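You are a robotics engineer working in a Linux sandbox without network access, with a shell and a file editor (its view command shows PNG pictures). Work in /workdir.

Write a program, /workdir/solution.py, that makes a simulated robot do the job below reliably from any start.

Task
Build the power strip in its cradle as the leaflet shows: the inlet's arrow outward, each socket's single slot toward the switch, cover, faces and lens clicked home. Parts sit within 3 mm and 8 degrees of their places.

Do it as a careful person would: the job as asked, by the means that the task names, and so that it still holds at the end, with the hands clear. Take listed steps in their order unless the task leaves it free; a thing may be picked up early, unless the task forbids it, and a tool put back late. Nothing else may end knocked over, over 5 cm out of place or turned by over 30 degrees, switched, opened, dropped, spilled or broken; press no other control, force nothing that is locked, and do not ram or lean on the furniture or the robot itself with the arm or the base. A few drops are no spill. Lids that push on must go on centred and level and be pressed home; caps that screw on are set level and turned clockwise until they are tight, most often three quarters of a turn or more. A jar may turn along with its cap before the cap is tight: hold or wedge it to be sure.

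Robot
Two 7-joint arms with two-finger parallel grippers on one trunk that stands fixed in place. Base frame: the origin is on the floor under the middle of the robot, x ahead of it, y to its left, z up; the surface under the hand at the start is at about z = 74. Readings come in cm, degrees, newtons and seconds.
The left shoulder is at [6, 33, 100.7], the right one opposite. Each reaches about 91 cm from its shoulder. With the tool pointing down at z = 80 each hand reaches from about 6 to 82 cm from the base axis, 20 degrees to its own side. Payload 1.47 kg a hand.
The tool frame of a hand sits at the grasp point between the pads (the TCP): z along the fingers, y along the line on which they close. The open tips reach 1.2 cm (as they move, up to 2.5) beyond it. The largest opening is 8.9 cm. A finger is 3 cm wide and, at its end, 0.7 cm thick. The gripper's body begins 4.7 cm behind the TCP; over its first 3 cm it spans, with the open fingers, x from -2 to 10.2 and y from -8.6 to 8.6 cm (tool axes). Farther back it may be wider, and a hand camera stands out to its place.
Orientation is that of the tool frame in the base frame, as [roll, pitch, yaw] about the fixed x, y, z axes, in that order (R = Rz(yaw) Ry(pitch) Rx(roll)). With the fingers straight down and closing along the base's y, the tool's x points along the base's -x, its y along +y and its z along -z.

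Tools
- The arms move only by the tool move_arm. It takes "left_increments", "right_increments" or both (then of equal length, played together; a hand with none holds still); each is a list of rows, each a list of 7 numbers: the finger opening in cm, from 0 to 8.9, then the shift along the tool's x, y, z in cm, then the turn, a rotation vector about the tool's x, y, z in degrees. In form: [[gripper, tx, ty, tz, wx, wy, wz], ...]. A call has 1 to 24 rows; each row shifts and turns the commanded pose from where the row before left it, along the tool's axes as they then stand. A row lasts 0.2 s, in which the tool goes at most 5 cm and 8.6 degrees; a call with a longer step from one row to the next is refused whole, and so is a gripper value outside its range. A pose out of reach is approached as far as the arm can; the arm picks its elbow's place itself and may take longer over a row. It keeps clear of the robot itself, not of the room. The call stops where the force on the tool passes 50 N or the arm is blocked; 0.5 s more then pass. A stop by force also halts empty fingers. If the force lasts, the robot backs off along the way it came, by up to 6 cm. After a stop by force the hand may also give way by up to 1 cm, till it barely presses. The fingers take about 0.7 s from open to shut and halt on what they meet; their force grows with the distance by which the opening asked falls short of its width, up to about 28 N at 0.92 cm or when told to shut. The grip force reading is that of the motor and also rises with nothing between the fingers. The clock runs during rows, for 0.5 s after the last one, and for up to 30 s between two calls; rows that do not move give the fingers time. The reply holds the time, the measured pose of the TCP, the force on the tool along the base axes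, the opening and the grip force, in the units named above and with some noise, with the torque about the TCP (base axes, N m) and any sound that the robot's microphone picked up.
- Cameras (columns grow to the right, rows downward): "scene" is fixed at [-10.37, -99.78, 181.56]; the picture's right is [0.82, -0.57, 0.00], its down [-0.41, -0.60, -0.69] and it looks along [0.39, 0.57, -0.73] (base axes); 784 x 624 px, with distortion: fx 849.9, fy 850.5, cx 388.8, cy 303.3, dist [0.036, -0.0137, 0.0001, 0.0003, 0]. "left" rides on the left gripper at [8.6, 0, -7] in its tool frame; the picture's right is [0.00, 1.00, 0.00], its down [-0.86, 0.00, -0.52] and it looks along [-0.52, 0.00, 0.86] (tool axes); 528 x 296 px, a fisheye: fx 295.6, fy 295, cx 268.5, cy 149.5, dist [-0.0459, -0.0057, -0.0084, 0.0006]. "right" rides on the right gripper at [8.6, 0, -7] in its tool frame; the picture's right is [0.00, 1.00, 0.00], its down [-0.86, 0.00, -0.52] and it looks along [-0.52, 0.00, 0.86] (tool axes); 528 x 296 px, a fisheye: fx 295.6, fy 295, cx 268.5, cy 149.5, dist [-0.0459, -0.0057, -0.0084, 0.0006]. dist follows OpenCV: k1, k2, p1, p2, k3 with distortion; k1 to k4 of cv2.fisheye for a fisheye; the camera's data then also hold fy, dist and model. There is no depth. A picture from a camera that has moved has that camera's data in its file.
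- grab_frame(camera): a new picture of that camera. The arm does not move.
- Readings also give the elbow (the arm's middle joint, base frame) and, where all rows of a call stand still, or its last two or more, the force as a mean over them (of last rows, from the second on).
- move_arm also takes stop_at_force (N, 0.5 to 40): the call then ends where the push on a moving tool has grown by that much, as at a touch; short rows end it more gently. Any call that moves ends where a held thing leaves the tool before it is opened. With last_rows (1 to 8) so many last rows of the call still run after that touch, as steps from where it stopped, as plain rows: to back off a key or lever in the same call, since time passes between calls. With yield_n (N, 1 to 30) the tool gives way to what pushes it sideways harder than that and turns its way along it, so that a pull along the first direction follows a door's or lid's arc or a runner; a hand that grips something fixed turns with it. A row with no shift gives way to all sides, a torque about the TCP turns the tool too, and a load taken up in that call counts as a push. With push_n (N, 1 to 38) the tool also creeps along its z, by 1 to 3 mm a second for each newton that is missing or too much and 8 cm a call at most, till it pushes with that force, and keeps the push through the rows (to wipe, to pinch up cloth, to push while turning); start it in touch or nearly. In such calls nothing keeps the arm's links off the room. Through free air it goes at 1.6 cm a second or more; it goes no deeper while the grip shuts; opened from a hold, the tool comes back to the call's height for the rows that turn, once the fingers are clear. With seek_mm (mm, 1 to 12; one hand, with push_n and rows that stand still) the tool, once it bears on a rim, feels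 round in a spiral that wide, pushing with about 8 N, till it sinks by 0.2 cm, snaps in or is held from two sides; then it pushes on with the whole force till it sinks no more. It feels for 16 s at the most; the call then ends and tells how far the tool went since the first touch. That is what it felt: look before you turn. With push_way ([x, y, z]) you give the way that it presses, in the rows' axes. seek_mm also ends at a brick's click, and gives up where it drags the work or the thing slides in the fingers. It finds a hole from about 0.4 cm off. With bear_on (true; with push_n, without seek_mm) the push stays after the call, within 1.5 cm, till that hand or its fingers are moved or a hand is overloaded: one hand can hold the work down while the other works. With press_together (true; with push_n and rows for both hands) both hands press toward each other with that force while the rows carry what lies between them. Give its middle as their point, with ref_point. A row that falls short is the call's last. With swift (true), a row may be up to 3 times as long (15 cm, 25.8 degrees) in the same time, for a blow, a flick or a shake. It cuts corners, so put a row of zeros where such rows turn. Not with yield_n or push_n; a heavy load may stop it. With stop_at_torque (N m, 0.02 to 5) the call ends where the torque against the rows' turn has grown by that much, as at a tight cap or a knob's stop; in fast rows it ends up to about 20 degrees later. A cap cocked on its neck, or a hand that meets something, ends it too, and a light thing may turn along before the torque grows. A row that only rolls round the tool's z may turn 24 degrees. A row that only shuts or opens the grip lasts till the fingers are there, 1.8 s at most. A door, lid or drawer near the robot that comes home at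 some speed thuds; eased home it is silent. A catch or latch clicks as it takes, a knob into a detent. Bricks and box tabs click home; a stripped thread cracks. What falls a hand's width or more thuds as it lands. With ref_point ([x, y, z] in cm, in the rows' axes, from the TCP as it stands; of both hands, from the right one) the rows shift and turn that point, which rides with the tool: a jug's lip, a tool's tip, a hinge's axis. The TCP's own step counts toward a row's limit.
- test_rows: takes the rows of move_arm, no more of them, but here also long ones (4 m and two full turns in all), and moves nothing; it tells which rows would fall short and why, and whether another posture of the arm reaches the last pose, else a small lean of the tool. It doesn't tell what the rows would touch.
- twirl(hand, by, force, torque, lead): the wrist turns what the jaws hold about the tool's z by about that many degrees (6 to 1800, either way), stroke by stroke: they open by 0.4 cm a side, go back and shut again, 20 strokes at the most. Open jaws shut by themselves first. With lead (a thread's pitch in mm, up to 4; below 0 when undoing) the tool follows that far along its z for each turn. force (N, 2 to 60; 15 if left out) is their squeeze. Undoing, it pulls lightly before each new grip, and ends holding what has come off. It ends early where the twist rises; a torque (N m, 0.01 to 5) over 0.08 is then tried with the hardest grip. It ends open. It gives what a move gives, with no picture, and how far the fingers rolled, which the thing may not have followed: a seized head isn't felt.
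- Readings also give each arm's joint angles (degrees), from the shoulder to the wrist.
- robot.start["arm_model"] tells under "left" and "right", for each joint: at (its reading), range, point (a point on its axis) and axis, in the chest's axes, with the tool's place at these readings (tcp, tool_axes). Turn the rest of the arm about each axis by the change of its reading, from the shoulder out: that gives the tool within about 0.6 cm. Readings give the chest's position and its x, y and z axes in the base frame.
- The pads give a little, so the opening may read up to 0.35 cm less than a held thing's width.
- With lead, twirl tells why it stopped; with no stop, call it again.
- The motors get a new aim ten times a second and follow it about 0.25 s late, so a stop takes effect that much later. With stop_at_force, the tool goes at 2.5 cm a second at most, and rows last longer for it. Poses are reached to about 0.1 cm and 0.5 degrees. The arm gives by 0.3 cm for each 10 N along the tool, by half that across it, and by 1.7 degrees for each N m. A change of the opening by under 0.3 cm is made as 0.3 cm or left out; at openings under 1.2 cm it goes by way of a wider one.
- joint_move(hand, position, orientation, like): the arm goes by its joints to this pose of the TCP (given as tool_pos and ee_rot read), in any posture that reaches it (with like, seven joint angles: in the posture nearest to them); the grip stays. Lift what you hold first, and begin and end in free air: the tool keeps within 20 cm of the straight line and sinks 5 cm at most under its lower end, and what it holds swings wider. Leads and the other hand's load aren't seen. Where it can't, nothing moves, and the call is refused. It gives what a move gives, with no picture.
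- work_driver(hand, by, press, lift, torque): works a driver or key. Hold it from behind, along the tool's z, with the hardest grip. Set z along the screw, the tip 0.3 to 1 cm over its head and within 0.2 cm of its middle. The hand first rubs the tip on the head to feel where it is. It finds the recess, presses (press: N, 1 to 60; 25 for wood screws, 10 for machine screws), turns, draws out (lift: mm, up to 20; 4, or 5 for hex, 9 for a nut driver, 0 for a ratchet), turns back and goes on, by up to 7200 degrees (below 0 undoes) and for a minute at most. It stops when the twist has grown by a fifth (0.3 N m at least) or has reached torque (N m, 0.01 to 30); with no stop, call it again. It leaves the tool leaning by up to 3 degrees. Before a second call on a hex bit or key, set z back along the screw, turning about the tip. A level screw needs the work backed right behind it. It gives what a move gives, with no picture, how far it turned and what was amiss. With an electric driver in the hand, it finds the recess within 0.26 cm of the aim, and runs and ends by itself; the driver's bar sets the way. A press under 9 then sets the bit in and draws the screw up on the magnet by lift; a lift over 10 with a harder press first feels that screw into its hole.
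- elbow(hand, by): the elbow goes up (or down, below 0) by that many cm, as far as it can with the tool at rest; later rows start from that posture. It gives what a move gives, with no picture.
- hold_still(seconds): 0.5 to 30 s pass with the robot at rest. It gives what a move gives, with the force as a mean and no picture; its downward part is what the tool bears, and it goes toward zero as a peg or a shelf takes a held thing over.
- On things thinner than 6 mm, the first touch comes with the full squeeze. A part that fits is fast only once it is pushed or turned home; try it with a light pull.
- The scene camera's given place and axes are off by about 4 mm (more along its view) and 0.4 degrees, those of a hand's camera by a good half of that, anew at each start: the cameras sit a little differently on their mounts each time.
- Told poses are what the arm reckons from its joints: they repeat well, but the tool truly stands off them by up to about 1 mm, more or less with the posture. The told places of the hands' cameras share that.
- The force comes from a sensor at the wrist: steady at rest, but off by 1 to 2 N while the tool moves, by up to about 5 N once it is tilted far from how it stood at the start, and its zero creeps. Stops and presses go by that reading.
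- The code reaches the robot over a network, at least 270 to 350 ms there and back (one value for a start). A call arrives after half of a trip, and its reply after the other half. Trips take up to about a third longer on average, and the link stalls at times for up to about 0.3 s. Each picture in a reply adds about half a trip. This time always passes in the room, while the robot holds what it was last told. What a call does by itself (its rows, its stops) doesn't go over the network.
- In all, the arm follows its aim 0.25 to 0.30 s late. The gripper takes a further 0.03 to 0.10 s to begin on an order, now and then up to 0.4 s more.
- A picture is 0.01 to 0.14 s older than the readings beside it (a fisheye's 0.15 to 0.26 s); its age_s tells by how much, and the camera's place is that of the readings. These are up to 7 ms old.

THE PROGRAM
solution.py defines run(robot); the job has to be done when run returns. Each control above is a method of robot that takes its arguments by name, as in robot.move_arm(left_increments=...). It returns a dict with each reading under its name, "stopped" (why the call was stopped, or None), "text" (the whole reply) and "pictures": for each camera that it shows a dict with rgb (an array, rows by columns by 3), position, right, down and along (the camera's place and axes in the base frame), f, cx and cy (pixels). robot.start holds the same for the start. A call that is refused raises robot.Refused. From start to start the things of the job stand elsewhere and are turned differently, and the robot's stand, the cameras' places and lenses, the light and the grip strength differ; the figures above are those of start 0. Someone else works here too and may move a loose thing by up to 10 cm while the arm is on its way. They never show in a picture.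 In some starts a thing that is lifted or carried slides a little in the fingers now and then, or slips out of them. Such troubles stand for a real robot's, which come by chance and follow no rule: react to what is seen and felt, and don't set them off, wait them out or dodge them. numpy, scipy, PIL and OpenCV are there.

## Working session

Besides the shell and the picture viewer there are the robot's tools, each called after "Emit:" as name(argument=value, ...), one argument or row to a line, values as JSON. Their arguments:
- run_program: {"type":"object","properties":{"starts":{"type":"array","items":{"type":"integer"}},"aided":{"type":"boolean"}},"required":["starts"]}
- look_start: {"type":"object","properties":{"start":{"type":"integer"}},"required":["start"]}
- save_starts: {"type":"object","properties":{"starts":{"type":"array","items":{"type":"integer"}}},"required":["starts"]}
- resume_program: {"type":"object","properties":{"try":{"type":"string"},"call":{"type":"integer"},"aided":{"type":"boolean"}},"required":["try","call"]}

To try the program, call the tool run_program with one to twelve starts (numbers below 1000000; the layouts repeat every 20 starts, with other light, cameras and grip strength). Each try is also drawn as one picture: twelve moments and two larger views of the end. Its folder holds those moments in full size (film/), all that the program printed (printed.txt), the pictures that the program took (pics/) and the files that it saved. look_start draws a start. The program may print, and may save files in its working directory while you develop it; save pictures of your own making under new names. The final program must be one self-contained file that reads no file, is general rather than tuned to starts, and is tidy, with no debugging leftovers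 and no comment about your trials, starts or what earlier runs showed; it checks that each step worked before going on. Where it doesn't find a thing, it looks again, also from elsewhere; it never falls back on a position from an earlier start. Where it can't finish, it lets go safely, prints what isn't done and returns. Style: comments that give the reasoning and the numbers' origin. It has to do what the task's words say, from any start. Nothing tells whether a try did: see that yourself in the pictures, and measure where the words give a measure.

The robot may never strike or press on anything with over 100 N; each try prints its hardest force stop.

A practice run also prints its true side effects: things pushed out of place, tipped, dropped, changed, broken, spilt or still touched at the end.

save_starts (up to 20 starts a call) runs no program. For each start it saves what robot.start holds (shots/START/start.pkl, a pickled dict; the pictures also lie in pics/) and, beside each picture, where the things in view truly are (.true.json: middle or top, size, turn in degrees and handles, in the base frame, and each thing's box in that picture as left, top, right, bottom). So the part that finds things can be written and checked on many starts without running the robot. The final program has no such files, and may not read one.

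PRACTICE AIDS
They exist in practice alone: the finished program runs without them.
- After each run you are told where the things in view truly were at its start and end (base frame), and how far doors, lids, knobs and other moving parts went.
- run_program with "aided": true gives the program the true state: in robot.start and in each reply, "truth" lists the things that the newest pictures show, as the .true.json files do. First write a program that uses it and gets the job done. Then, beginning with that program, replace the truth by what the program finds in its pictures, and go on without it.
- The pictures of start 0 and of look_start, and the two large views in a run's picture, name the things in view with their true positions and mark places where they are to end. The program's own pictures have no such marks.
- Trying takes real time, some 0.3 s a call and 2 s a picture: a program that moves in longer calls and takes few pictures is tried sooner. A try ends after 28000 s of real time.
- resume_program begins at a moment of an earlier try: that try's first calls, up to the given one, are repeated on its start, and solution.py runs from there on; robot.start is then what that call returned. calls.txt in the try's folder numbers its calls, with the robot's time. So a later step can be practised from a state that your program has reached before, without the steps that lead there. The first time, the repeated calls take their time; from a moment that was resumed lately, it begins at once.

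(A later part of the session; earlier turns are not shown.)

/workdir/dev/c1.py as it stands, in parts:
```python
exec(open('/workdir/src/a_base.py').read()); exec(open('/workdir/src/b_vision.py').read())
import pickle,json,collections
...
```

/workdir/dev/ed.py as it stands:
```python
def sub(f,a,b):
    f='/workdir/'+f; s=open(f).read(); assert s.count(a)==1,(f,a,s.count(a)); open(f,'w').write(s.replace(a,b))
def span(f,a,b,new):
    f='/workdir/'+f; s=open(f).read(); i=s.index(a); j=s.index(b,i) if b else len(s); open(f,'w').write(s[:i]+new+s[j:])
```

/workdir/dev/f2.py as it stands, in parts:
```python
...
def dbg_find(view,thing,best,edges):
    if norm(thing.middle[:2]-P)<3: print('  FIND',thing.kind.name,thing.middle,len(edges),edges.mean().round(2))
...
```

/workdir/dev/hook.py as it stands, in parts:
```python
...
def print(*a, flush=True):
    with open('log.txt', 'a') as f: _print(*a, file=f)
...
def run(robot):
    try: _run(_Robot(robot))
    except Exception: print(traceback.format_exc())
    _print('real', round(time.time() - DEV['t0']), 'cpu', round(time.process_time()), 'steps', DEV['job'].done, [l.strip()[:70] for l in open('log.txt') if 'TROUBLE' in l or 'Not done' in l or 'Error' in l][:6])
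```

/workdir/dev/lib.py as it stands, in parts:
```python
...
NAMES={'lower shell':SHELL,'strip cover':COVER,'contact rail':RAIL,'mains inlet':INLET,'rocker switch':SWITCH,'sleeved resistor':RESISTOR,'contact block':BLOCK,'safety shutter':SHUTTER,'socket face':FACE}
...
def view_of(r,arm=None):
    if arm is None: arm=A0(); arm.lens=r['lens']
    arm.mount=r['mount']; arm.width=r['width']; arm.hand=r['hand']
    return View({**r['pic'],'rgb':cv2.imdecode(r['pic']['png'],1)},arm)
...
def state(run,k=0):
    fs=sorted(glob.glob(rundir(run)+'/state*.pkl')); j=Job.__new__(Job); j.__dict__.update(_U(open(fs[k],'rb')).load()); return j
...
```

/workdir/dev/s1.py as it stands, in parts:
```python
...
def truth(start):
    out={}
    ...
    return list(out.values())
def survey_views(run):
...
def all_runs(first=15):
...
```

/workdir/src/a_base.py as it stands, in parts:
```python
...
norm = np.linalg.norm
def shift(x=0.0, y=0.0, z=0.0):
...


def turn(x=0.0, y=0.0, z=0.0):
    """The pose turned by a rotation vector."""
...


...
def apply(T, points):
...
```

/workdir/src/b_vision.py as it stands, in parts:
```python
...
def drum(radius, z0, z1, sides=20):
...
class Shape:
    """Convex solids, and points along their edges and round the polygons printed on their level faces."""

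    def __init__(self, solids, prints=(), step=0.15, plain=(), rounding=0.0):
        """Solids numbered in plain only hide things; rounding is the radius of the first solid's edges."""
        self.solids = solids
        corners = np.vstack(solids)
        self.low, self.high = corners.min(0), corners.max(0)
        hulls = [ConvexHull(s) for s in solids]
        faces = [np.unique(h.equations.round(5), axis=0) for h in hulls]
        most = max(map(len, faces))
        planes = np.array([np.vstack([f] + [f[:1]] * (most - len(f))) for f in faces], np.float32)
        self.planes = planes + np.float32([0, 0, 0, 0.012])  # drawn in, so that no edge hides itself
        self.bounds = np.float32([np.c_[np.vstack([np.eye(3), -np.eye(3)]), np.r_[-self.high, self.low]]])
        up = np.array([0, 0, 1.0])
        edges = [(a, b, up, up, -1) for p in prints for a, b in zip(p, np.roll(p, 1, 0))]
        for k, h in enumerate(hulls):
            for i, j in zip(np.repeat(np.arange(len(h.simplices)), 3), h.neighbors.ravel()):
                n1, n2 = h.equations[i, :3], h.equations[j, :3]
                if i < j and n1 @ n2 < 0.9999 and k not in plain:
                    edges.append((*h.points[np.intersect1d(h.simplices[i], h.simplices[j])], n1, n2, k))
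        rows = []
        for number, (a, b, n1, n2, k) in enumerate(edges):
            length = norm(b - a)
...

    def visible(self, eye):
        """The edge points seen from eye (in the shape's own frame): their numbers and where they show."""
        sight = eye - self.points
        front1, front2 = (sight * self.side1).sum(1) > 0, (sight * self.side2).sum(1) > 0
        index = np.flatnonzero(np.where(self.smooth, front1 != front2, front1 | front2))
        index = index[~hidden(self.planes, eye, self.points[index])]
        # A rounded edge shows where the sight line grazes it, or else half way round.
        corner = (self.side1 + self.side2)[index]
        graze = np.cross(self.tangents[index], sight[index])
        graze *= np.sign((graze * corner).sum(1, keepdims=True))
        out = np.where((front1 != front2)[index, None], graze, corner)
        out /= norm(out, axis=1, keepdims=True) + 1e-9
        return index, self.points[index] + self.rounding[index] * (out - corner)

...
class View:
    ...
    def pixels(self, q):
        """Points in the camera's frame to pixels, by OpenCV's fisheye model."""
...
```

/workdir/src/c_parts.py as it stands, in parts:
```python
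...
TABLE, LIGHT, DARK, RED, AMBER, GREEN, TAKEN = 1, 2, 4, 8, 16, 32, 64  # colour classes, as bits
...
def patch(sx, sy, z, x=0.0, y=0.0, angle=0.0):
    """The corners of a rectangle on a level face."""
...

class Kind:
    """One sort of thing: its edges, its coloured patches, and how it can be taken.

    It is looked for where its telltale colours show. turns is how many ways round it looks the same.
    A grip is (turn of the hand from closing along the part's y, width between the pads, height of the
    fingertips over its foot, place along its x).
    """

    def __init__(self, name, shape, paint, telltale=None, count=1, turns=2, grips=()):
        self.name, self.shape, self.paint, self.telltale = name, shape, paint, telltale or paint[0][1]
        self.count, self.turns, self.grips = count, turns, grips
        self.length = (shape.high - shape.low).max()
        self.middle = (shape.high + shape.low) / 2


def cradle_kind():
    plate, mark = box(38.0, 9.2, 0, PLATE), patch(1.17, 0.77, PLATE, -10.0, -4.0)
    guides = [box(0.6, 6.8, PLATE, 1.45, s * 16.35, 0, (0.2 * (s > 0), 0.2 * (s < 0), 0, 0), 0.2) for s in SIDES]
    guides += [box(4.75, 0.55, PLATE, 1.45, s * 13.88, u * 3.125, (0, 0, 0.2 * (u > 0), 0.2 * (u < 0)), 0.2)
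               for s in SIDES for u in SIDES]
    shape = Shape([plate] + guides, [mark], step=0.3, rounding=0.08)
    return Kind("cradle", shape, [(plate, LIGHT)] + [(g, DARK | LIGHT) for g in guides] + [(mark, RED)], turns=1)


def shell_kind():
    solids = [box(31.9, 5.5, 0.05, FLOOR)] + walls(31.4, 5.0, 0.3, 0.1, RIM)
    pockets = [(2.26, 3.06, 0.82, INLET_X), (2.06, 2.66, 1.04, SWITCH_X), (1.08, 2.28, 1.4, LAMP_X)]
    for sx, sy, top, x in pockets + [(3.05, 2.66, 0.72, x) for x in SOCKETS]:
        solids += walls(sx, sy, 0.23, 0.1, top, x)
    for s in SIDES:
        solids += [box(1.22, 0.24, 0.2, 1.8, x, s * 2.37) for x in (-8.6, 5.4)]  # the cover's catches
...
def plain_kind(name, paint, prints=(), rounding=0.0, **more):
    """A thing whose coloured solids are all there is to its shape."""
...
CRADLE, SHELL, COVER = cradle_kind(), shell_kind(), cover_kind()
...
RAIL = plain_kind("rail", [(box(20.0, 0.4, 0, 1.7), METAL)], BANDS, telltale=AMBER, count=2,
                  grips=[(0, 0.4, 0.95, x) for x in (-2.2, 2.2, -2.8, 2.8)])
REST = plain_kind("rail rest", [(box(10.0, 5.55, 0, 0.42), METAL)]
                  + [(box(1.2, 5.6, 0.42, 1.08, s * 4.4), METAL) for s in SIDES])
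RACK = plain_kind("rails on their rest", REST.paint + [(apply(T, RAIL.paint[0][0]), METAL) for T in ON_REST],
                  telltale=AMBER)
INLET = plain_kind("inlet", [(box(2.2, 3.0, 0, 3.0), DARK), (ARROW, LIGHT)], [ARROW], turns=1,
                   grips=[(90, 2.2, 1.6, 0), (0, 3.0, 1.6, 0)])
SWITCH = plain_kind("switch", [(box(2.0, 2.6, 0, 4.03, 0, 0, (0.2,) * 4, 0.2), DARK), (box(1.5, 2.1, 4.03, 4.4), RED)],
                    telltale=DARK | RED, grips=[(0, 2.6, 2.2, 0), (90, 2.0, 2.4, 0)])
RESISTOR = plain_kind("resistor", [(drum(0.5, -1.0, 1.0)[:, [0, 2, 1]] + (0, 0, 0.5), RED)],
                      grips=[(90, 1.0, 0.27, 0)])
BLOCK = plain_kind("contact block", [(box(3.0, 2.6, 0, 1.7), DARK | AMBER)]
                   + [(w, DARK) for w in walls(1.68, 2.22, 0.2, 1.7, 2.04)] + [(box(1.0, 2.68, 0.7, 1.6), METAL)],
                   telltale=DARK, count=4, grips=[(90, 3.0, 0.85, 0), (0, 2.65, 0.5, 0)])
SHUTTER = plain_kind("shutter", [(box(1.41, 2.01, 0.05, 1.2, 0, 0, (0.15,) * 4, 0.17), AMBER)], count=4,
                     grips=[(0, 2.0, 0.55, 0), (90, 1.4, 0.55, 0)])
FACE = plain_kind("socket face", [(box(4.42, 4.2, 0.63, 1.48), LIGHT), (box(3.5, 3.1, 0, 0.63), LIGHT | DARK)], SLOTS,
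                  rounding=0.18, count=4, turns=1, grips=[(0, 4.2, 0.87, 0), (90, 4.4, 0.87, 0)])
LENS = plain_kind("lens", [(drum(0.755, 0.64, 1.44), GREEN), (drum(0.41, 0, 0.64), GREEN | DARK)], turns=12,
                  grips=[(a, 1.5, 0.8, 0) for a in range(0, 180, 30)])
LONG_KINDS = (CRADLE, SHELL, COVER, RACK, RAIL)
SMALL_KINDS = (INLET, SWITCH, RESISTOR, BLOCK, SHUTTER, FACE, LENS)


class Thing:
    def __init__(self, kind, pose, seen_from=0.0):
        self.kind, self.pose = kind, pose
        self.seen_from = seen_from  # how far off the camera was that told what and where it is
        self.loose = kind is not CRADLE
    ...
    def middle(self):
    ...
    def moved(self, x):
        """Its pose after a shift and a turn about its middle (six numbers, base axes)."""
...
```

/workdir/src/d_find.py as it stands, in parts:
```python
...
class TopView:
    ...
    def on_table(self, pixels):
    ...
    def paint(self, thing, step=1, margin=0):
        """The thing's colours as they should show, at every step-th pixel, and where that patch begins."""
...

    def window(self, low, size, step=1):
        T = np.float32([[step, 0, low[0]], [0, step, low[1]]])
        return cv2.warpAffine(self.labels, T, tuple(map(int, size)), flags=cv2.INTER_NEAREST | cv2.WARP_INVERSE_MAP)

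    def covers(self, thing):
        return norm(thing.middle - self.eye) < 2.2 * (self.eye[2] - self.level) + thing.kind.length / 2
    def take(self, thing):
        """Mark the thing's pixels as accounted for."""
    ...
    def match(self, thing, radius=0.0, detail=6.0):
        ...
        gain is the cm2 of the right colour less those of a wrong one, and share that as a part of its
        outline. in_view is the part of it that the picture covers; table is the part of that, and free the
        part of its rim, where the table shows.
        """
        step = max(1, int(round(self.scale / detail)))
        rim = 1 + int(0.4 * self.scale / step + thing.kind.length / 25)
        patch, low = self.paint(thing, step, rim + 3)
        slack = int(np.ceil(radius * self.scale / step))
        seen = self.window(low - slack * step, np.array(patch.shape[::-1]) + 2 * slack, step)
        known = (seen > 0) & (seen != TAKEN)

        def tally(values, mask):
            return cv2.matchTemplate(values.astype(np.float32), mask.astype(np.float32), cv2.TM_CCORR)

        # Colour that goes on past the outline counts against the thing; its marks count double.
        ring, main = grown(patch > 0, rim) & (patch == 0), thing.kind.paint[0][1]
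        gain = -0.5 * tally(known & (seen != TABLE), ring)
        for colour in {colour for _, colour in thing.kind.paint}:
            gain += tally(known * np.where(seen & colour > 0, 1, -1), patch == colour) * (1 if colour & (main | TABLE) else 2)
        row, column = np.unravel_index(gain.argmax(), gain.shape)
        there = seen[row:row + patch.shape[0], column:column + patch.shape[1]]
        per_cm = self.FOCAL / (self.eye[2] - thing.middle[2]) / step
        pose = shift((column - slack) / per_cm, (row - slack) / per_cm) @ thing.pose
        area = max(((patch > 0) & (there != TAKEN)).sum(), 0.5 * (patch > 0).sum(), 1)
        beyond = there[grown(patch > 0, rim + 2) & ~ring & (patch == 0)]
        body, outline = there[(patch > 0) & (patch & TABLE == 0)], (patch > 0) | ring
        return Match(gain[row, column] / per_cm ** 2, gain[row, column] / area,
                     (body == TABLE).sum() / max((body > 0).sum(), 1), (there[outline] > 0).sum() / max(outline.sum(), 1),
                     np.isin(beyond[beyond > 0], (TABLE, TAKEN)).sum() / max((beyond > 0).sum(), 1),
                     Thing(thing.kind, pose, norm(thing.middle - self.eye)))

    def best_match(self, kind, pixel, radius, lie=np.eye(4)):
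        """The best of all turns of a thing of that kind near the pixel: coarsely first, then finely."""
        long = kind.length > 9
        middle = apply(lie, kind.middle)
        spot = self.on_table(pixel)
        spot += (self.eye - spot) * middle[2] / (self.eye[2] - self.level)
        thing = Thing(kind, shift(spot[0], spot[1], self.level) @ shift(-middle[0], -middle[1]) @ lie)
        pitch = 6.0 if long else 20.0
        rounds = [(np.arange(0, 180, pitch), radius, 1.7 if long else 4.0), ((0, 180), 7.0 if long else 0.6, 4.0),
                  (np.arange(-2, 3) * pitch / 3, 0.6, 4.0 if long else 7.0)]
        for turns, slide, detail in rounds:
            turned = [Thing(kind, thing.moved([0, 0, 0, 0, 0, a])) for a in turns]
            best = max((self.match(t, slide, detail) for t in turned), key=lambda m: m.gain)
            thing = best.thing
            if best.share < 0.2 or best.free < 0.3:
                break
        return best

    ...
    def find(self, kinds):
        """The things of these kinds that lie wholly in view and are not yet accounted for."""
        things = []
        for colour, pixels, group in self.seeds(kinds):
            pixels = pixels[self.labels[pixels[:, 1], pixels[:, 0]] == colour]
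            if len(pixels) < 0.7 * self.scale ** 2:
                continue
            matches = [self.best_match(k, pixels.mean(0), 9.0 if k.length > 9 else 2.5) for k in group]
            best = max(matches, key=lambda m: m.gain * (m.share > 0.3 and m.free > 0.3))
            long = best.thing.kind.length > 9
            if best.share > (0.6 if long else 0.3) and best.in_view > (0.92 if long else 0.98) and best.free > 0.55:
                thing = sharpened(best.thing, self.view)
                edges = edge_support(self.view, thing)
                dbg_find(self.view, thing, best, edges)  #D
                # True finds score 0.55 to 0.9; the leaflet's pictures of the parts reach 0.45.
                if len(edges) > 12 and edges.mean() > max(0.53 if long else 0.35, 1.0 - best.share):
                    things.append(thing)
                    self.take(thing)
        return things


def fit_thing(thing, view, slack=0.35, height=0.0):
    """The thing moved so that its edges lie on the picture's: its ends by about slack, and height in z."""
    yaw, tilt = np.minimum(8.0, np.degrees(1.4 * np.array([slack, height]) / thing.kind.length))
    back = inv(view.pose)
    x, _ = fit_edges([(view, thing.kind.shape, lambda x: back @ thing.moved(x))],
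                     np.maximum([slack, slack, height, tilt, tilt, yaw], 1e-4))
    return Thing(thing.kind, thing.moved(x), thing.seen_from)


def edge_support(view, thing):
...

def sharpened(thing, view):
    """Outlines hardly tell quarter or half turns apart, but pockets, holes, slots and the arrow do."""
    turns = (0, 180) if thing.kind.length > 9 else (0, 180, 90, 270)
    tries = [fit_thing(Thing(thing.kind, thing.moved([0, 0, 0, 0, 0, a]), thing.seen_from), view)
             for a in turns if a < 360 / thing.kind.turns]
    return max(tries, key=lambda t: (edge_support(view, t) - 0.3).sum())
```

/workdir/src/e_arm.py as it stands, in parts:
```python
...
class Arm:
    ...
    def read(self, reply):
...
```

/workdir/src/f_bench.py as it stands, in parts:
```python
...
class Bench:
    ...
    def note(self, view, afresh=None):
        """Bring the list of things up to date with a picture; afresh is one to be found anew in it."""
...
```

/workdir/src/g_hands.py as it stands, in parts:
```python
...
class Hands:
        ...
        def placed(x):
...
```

```bash
cd /workdir && cp -r src /tmp/src_v17 && cat > /tmp/e.py <<'E'
exec(open('/workdir/dev/ed.py').read())
# ---- shapes in other frames
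sub('src/b_vision.py','''plain=(), rounding=0.0):
        """Solids numbered in plain only hide things; rounding is the radius of the first solid's edges."""
        self.solids = solids
''','''plain=(), rounding=0.0, up=np.eye(3)[2]):
        """Solids numbered in plain only hide things; rounding is the radius of the first solid's edges."""
        self.solids, self.prints, self.settings = solids, prints, (step, plain, rounding)
''')
sub('src/b_vision.py','''        up = np.array([0, 0, 1.0])
''','')
sub('src/b_vision.py','''    def visible(self, eye):''','''    def placed(self, T):
        return Shape([apply(T, s) for s in self.solids], [apply(T, p) for p in self.prints], *self.settings, T[:3, 2])

    def visible(self, eye):''')
span('src/c_parts.py','class Kind:','def cradle_kind','''class Kind:
    """One sort of thing: its edges, its coloured patches, and how it can be taken.

    It is looked for where its telltale colours show. turns is how many ways round it looks the same.
    A grip is (turn of the hand from closing along the part's y, width between the pads, height of the
    fingertips over its foot, place along its x); spare grips serve only to bring it nearer.
    """

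    def __init__(self, name, shape, paint, telltale=None, count=1, turns=2, grips=(), spare_grips=()):
        self.name, self.shape, self.paint, self.telltale = name, shape, paint, telltale or paint[0][1]
        self.count, self.turns, self.grips, self.spare_grips = count, turns, list(grips), list(spare_grips)
        self.size = shape.high - shape.low
        self.length = self.size.max()
        self.middle = (shape.high + shape.low) / 2
        self.part, self.lie = self, np.eye(4)  # the kind that it is when upright, and that one's pose in this
        self.toppled = []  # the ways in which it may come to lie after a fall, each a kind of its own

    def may_topple(self, tilt, turns, angles):
        """Add a way to lie. angles are the turns of a hand whose lean can tip it toward its feet."""
        corners = apply(tilt, np.vstack(self.shape.solids))
        low, high = corners.min(0), corners.max(0)
        lie, size = shift(*-(low + high)[:2] / 2, -low[2]) @ tilt, high - low
        grips = [(a, size[1 - a // 90 % 2], max(0.1, min(size[2] / 2 - 0.1, 0.25), size[2] - 2.0), 0) for a in angles]
        kind = Kind("toppled " + self.name, self.shape.placed(lie), [(apply(lie, c), colour) for c, colour in self.paint],
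                    self.telltale, turns=turns, grips=grips)
        kind.part, kind.lie = self, lie
        self.toppled.append(kind)


''')
sub('src/c_parts.py','''RESISTOR = plain_kind("resistor", [(drum(0.5, -1.0, 1.0)[:, [0, 2, 1]] + (0, 0, 0.5), RED)],
                      grips=[(90, 1.0, 0.27, 0)])''','''RESISTOR = plain_kind("resistor", [(drum(0.5, -1.0, 1.0)[:, [0, 2, 1]] + (0, 0, 0.5), RED)],
                      grips=[(90, 1.0, 0.27, 0)], spare_grips=[(0, 3.8, 0.15, 0)])''')
sub('src/c_parts.py','''LONG_KINDS = (CRADLE, SHELL, COVER, RACK, RAIL)
SMALL_KINDS = (INLET, SWITCH, RESISTOR, BLOCK, SHUTTER, FACE, LENS)
''','''SMALL_KINDS = (INLET, SWITCH, RESISTOR, BLOCK, SHUTTER, FACE, LENS)
RAIL.may_topple(turn(x=90), 1, [0])
for part in (INLET, SWITCH, BLOCK, SHUTTER, FACE, LENS):
    for side in range(0, 360 // part.turns, 90):
        part.may_topple(turn(y=-90) @ turn(z=side), 1, [0])  # on a side, with its foot toward +x
    part.may_topple(turn(x=180), part.turns, range(0, 360, 90))  # on its head
''')
# ---- finding
sub('src/d_find.py','''    def window(self, low, size, step=1):
        T = np.float32([[step, 0, low[0]], [0, step, low[1]]])
        return cv2.warpAffine(self.labels, T, tuple(map(int, size)), flags=cv2.INTER_NEAREST | cv2.WARP_INVERSE_MAP)

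''','')
sub('src/d_find.py','''        seen = self.window(low - slack * step, np.array(patch.shape[::-1]) + 2 * slack, step)
''','''        window = np.c_[step * np.eye(2), low - slack * step], [n + 2 * slack for n in patch.shape[::-1]]
        seen, inside = (cv2.warpAffine(image, *window, flags=cv2.INTER_NEAREST | cv2.WARP_INVERSE_MAP)
                        for image in (self.labels, self.inside))
''')
sub('src/d_find.py','''tally(known & (seen != TABLE), ring)''','''tally(known & (seen != TABLE) & (inside > 0), ring)''')
sub('src/d_find.py','''        there = seen[row:row + patch.shape[0], column:column + patch.shape[1]]
''','''        there, inside = (a[row:row + patch.shape[0], column:column + patch.shape[1]] for a in (seen, inside))
''')
sub('src/d_find.py','''& ~ring & (patch == 0)]''','''& ~ring & (patch == 0) & (inside > 0)]''')
span('src/d_find.py','    def best_match','        pitch =','''    def best_match(self, kind, pixel):
        """The best of all turns of a thing of that kind near the pixel: coarsely first, then finely."""
        long = kind.length > 9
        spot = self.on_table(pixel)
        spot += (self.eye - spot) * kind.middle[2] / (self.eye[2] - self.level)
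        thing = Thing(kind, shift(spot[0], spot[1], self.level))
''')
sub('src/d_find.py','''        rounds = [(np.arange(0, 180, pitch), radius, 1.7 if long else 4.0), ((0, 180), 7.0 if long else 0.6, 4.0),
''','''        rounds = [(np.arange(0, 180, pitch), *((9.0, 1.7) if long else (2.5, 4.0))), ((0, 180), 7.0 if long else 0.6, 4.0),
''')
span('src/d_find.py','            matches = [self.best_match','def fit_thing','''            matches = [self.best_match(kind, pixels.mean(0)) for kind in group]
            best = max(matches, key=lambda m: m.gain * (m.share > 0.3 and m.free > 0.3))
            long = best.thing.kind.length > 9
            if best.share > (0.6 if long else 0.3) and best.in_view > (0.92 if long else 0.98) and best.free > 0.55:
                rivals = [m.thing for m in matches if m.thing.kind.part is best.thing.kind.part and m.gain > 0.5 * best.gain]
                thing = sharpened(rivals, self.view)
                edges = edge_support(self.view, thing)
                dbg_find(self.view, thing, best, edges)  #D
                # True finds score 0.5 to 0.9; the leaflet's pictures of the parts reach 0.45.
                if len(edges) > 12 and edges.mean() > max(0.35, (1.3 if long else 1.0) - best.share):
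                    things.append(thing)
                    self.take(thing)
        return things


''')
span('src/d_find.py','def sharpened',None,'''def sharpened(things, view):
    """Outlines hardly tell turns and ways to lie apart, but pockets, holes, slots, bevels and the arrow do."""
    tries = [fit_thing(Thing(t.kind, t.moved([0, 0, 0, 0, 0, a]), t.seen_from), view) for t in things
             for a in range(0, 360 // t.kind.turns, 180 if t.kind.length > 9 else 90)]
    return max(tries, key=lambda t: (edge_support(view, t) - 0.3).sum())
''')
E
python3 /tmp/e.py && cat > dev/s2.py <<'E'
# all FIND events of the surveys, true or false
__name__='x'
exec(open('/workdir/dev/s1.py').read())
def dbg(*a): pass
def events(run):
    first,second=survey_views(run); j=state(run); out=[]
    known=[(t.kind,t.middle) for t in j.bench.things]+[(NAMES[t['name']],np.array(t['centre'])) for t in truth(run[1]) if t['name'] in NAMES]
    def f(view,thing,best,edges):
        ok=any((k is thing.kind or (k is REST and thing.kind is RACK)) and norm((m-thing.middle)[:2])<1.5 for k,m in known)
        out.append((ok,thing.kind.name,run,thing.middle[:2].round(),round(best.share,2),round(best.free,2),round(edges.mean(),2) if len(edges) else 0,len(edges)))
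    globals()['dbg_find']=f
    b=Bench(74.0)
    for r in first: b.note(view_of(r))
    return out
__name__='__main__'; events.__module__='__main__'
cv2.setNumThreads(1)
with mp.Pool(2) as p: E=sum(p.map(events,all_runs(int(sys.argv[1]))),[])
for e in E:
    long=e[1] in ('cradle','shell','cover','rail','rails on their rest')
    acc=e[7]>12 and e[6]>max(.35,(1.3 if long else 1.0)-e[4])
    if (not e[0] and e[6]>.25) or (e[0] and not acc): print('TRUE-REJECTED' if e[0] else 'FALSE-ACCEPTED' if acc else 'false',*e[1:])
print(len(E))
E
OMP_NUM_THREADS=1 python3 dev/s2.py 16; OMP_NUM_THREADS=1 python3 dev/s1.py 17
```

```text
false contact block (16, 3) [88. 47.] 0.39 0.57 0.4 318
false contact block (16, 3) [ 48. -57.] 0.31 1.0 0.33 305
false inlet (16, 3) [60. -9.] 0.41 0.92 0.46 142
false contact block (16, 3) [62.  4.] 0.64 0.87 0.33 278
false inlet (16, 3) [63. -1.] 0.72 0.84 0.34 232
FALSE-ACCEPTED shell (17, 3) [ 69. -18.] 0.93 0.6 0.42 1343
false contact block (17, 3) [87. 47.] 0.41 0.58 0.37 318
false inlet (17, 3) [ 61. -16.] 0.48 0.91 0.26 160
false contact block (17, 3) [ 60. -14.] 0.37 0.91 0.3 266
false contact block (17, 3) [ 51. -56.] 0.32 0.97 0.41 317
false contact block (17, 4) [92. 47.] 0.44 0.62 0.38 318
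false contact block (17, 6) [ 54. -42.] 0.34 1.0 0.3 227
226
(17, 1) 10s stands 1: []
(17, 1) 8s stands 1: []
(17, 2) 10s stands 1: []
(17, 2) 6s stands 1: []
(17, 3) 15s stands 1: ['miss shell [26.0, -27.6]', 'yaw shutter -165']
(17, 3) 17s stands 1: []
(17, 4) 8s stands 1: ['resistor x0 []', 'miss resistor [41.9, 38.3]', 'miss shutter [69.7, 30.5]']
(17, 4) 6s stands 1: []
(17, 5) 11s stands 1: ['yaw contact block -89']
(17, 5) 6s stands 1: ['yaw contact block -89']
(17, 6) 11s stands 1: []
(17, 6) 6s stands 1: ['yaw shutter -171']
```

```bash
cd /workdir && cat >> dev/s2.py <<'E'
for n in sorted({e[1] for e in E}):
    v=np.array([e[4:7] for e in E if e[0] and e[1]==n]); print(n,len(v),'share',np.percentile(v[:,0],(0,10,50)),'free',np.percentile(v[:,1],(0,10,50)),'edges',np.percentile(v[:,2],(0,10,50)),'min e*f',(v[:,1]*v[:,2]).min().round(2))
E
OMP_NUM_THREADS=1 python3 dev/s2.py 15 | tail -11
```

```text
contact block 44 share [0.54 0.61 0.7 ] free [0.99 1.   1.  ] edges [0.39 0.47 0.56] min e*f 0.39
cover 10 share [0.73 0.73 0.76] free [0.97 0.99 1.  ] edges [0.7  0.72 0.84] min e*f 0.7
cradle 10 share [0.91 0.92 0.93] free [0.94 0.94 0.99] edges [0.7  0.73 0.77] min e*f 0.7
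inlet 10 share [0.38 0.6  0.66] free [1. 1. 1.] edges [0.72 0.75 0.82] min e*f 0.72
lens 18 share [0.32 0.56 0.72] free [0.89 0.96 1.  ] edges [0.67 0.76 0.84] min e*f 0.67
rails on their rest 10 share [0.77 0.81 0.84] free [0.95 0.96 0.97] edges [0.67 0.68 0.78] min e*f 0.67
resistor 11 share [0.33 0.38 0.49] free [0.95 0.96 0.99] edges [0.75 0.77 0.83] min e*f 0.73
shell 9 share [0.92 0.93 0.94] free [0.85 0.97 1.  ] edges [0.42 0.55 0.68] min e*f 0.36
shutter 48 share [0.31 0.42 0.69] free [0.81 0.96 1.  ] edges [0.52 0.65 0.71] min e*f 0.52
socket face 50 share [0.63 0.7  0.89] free [0.96 1.   1.  ] edges [0.58 0.64 0.83] min e*f 0.58
switch 10 share [0.77 0.81 1.03] free [0.98 0.98 1.  ] edges [0.58 0.64 0.71] min e*f 0.58
```

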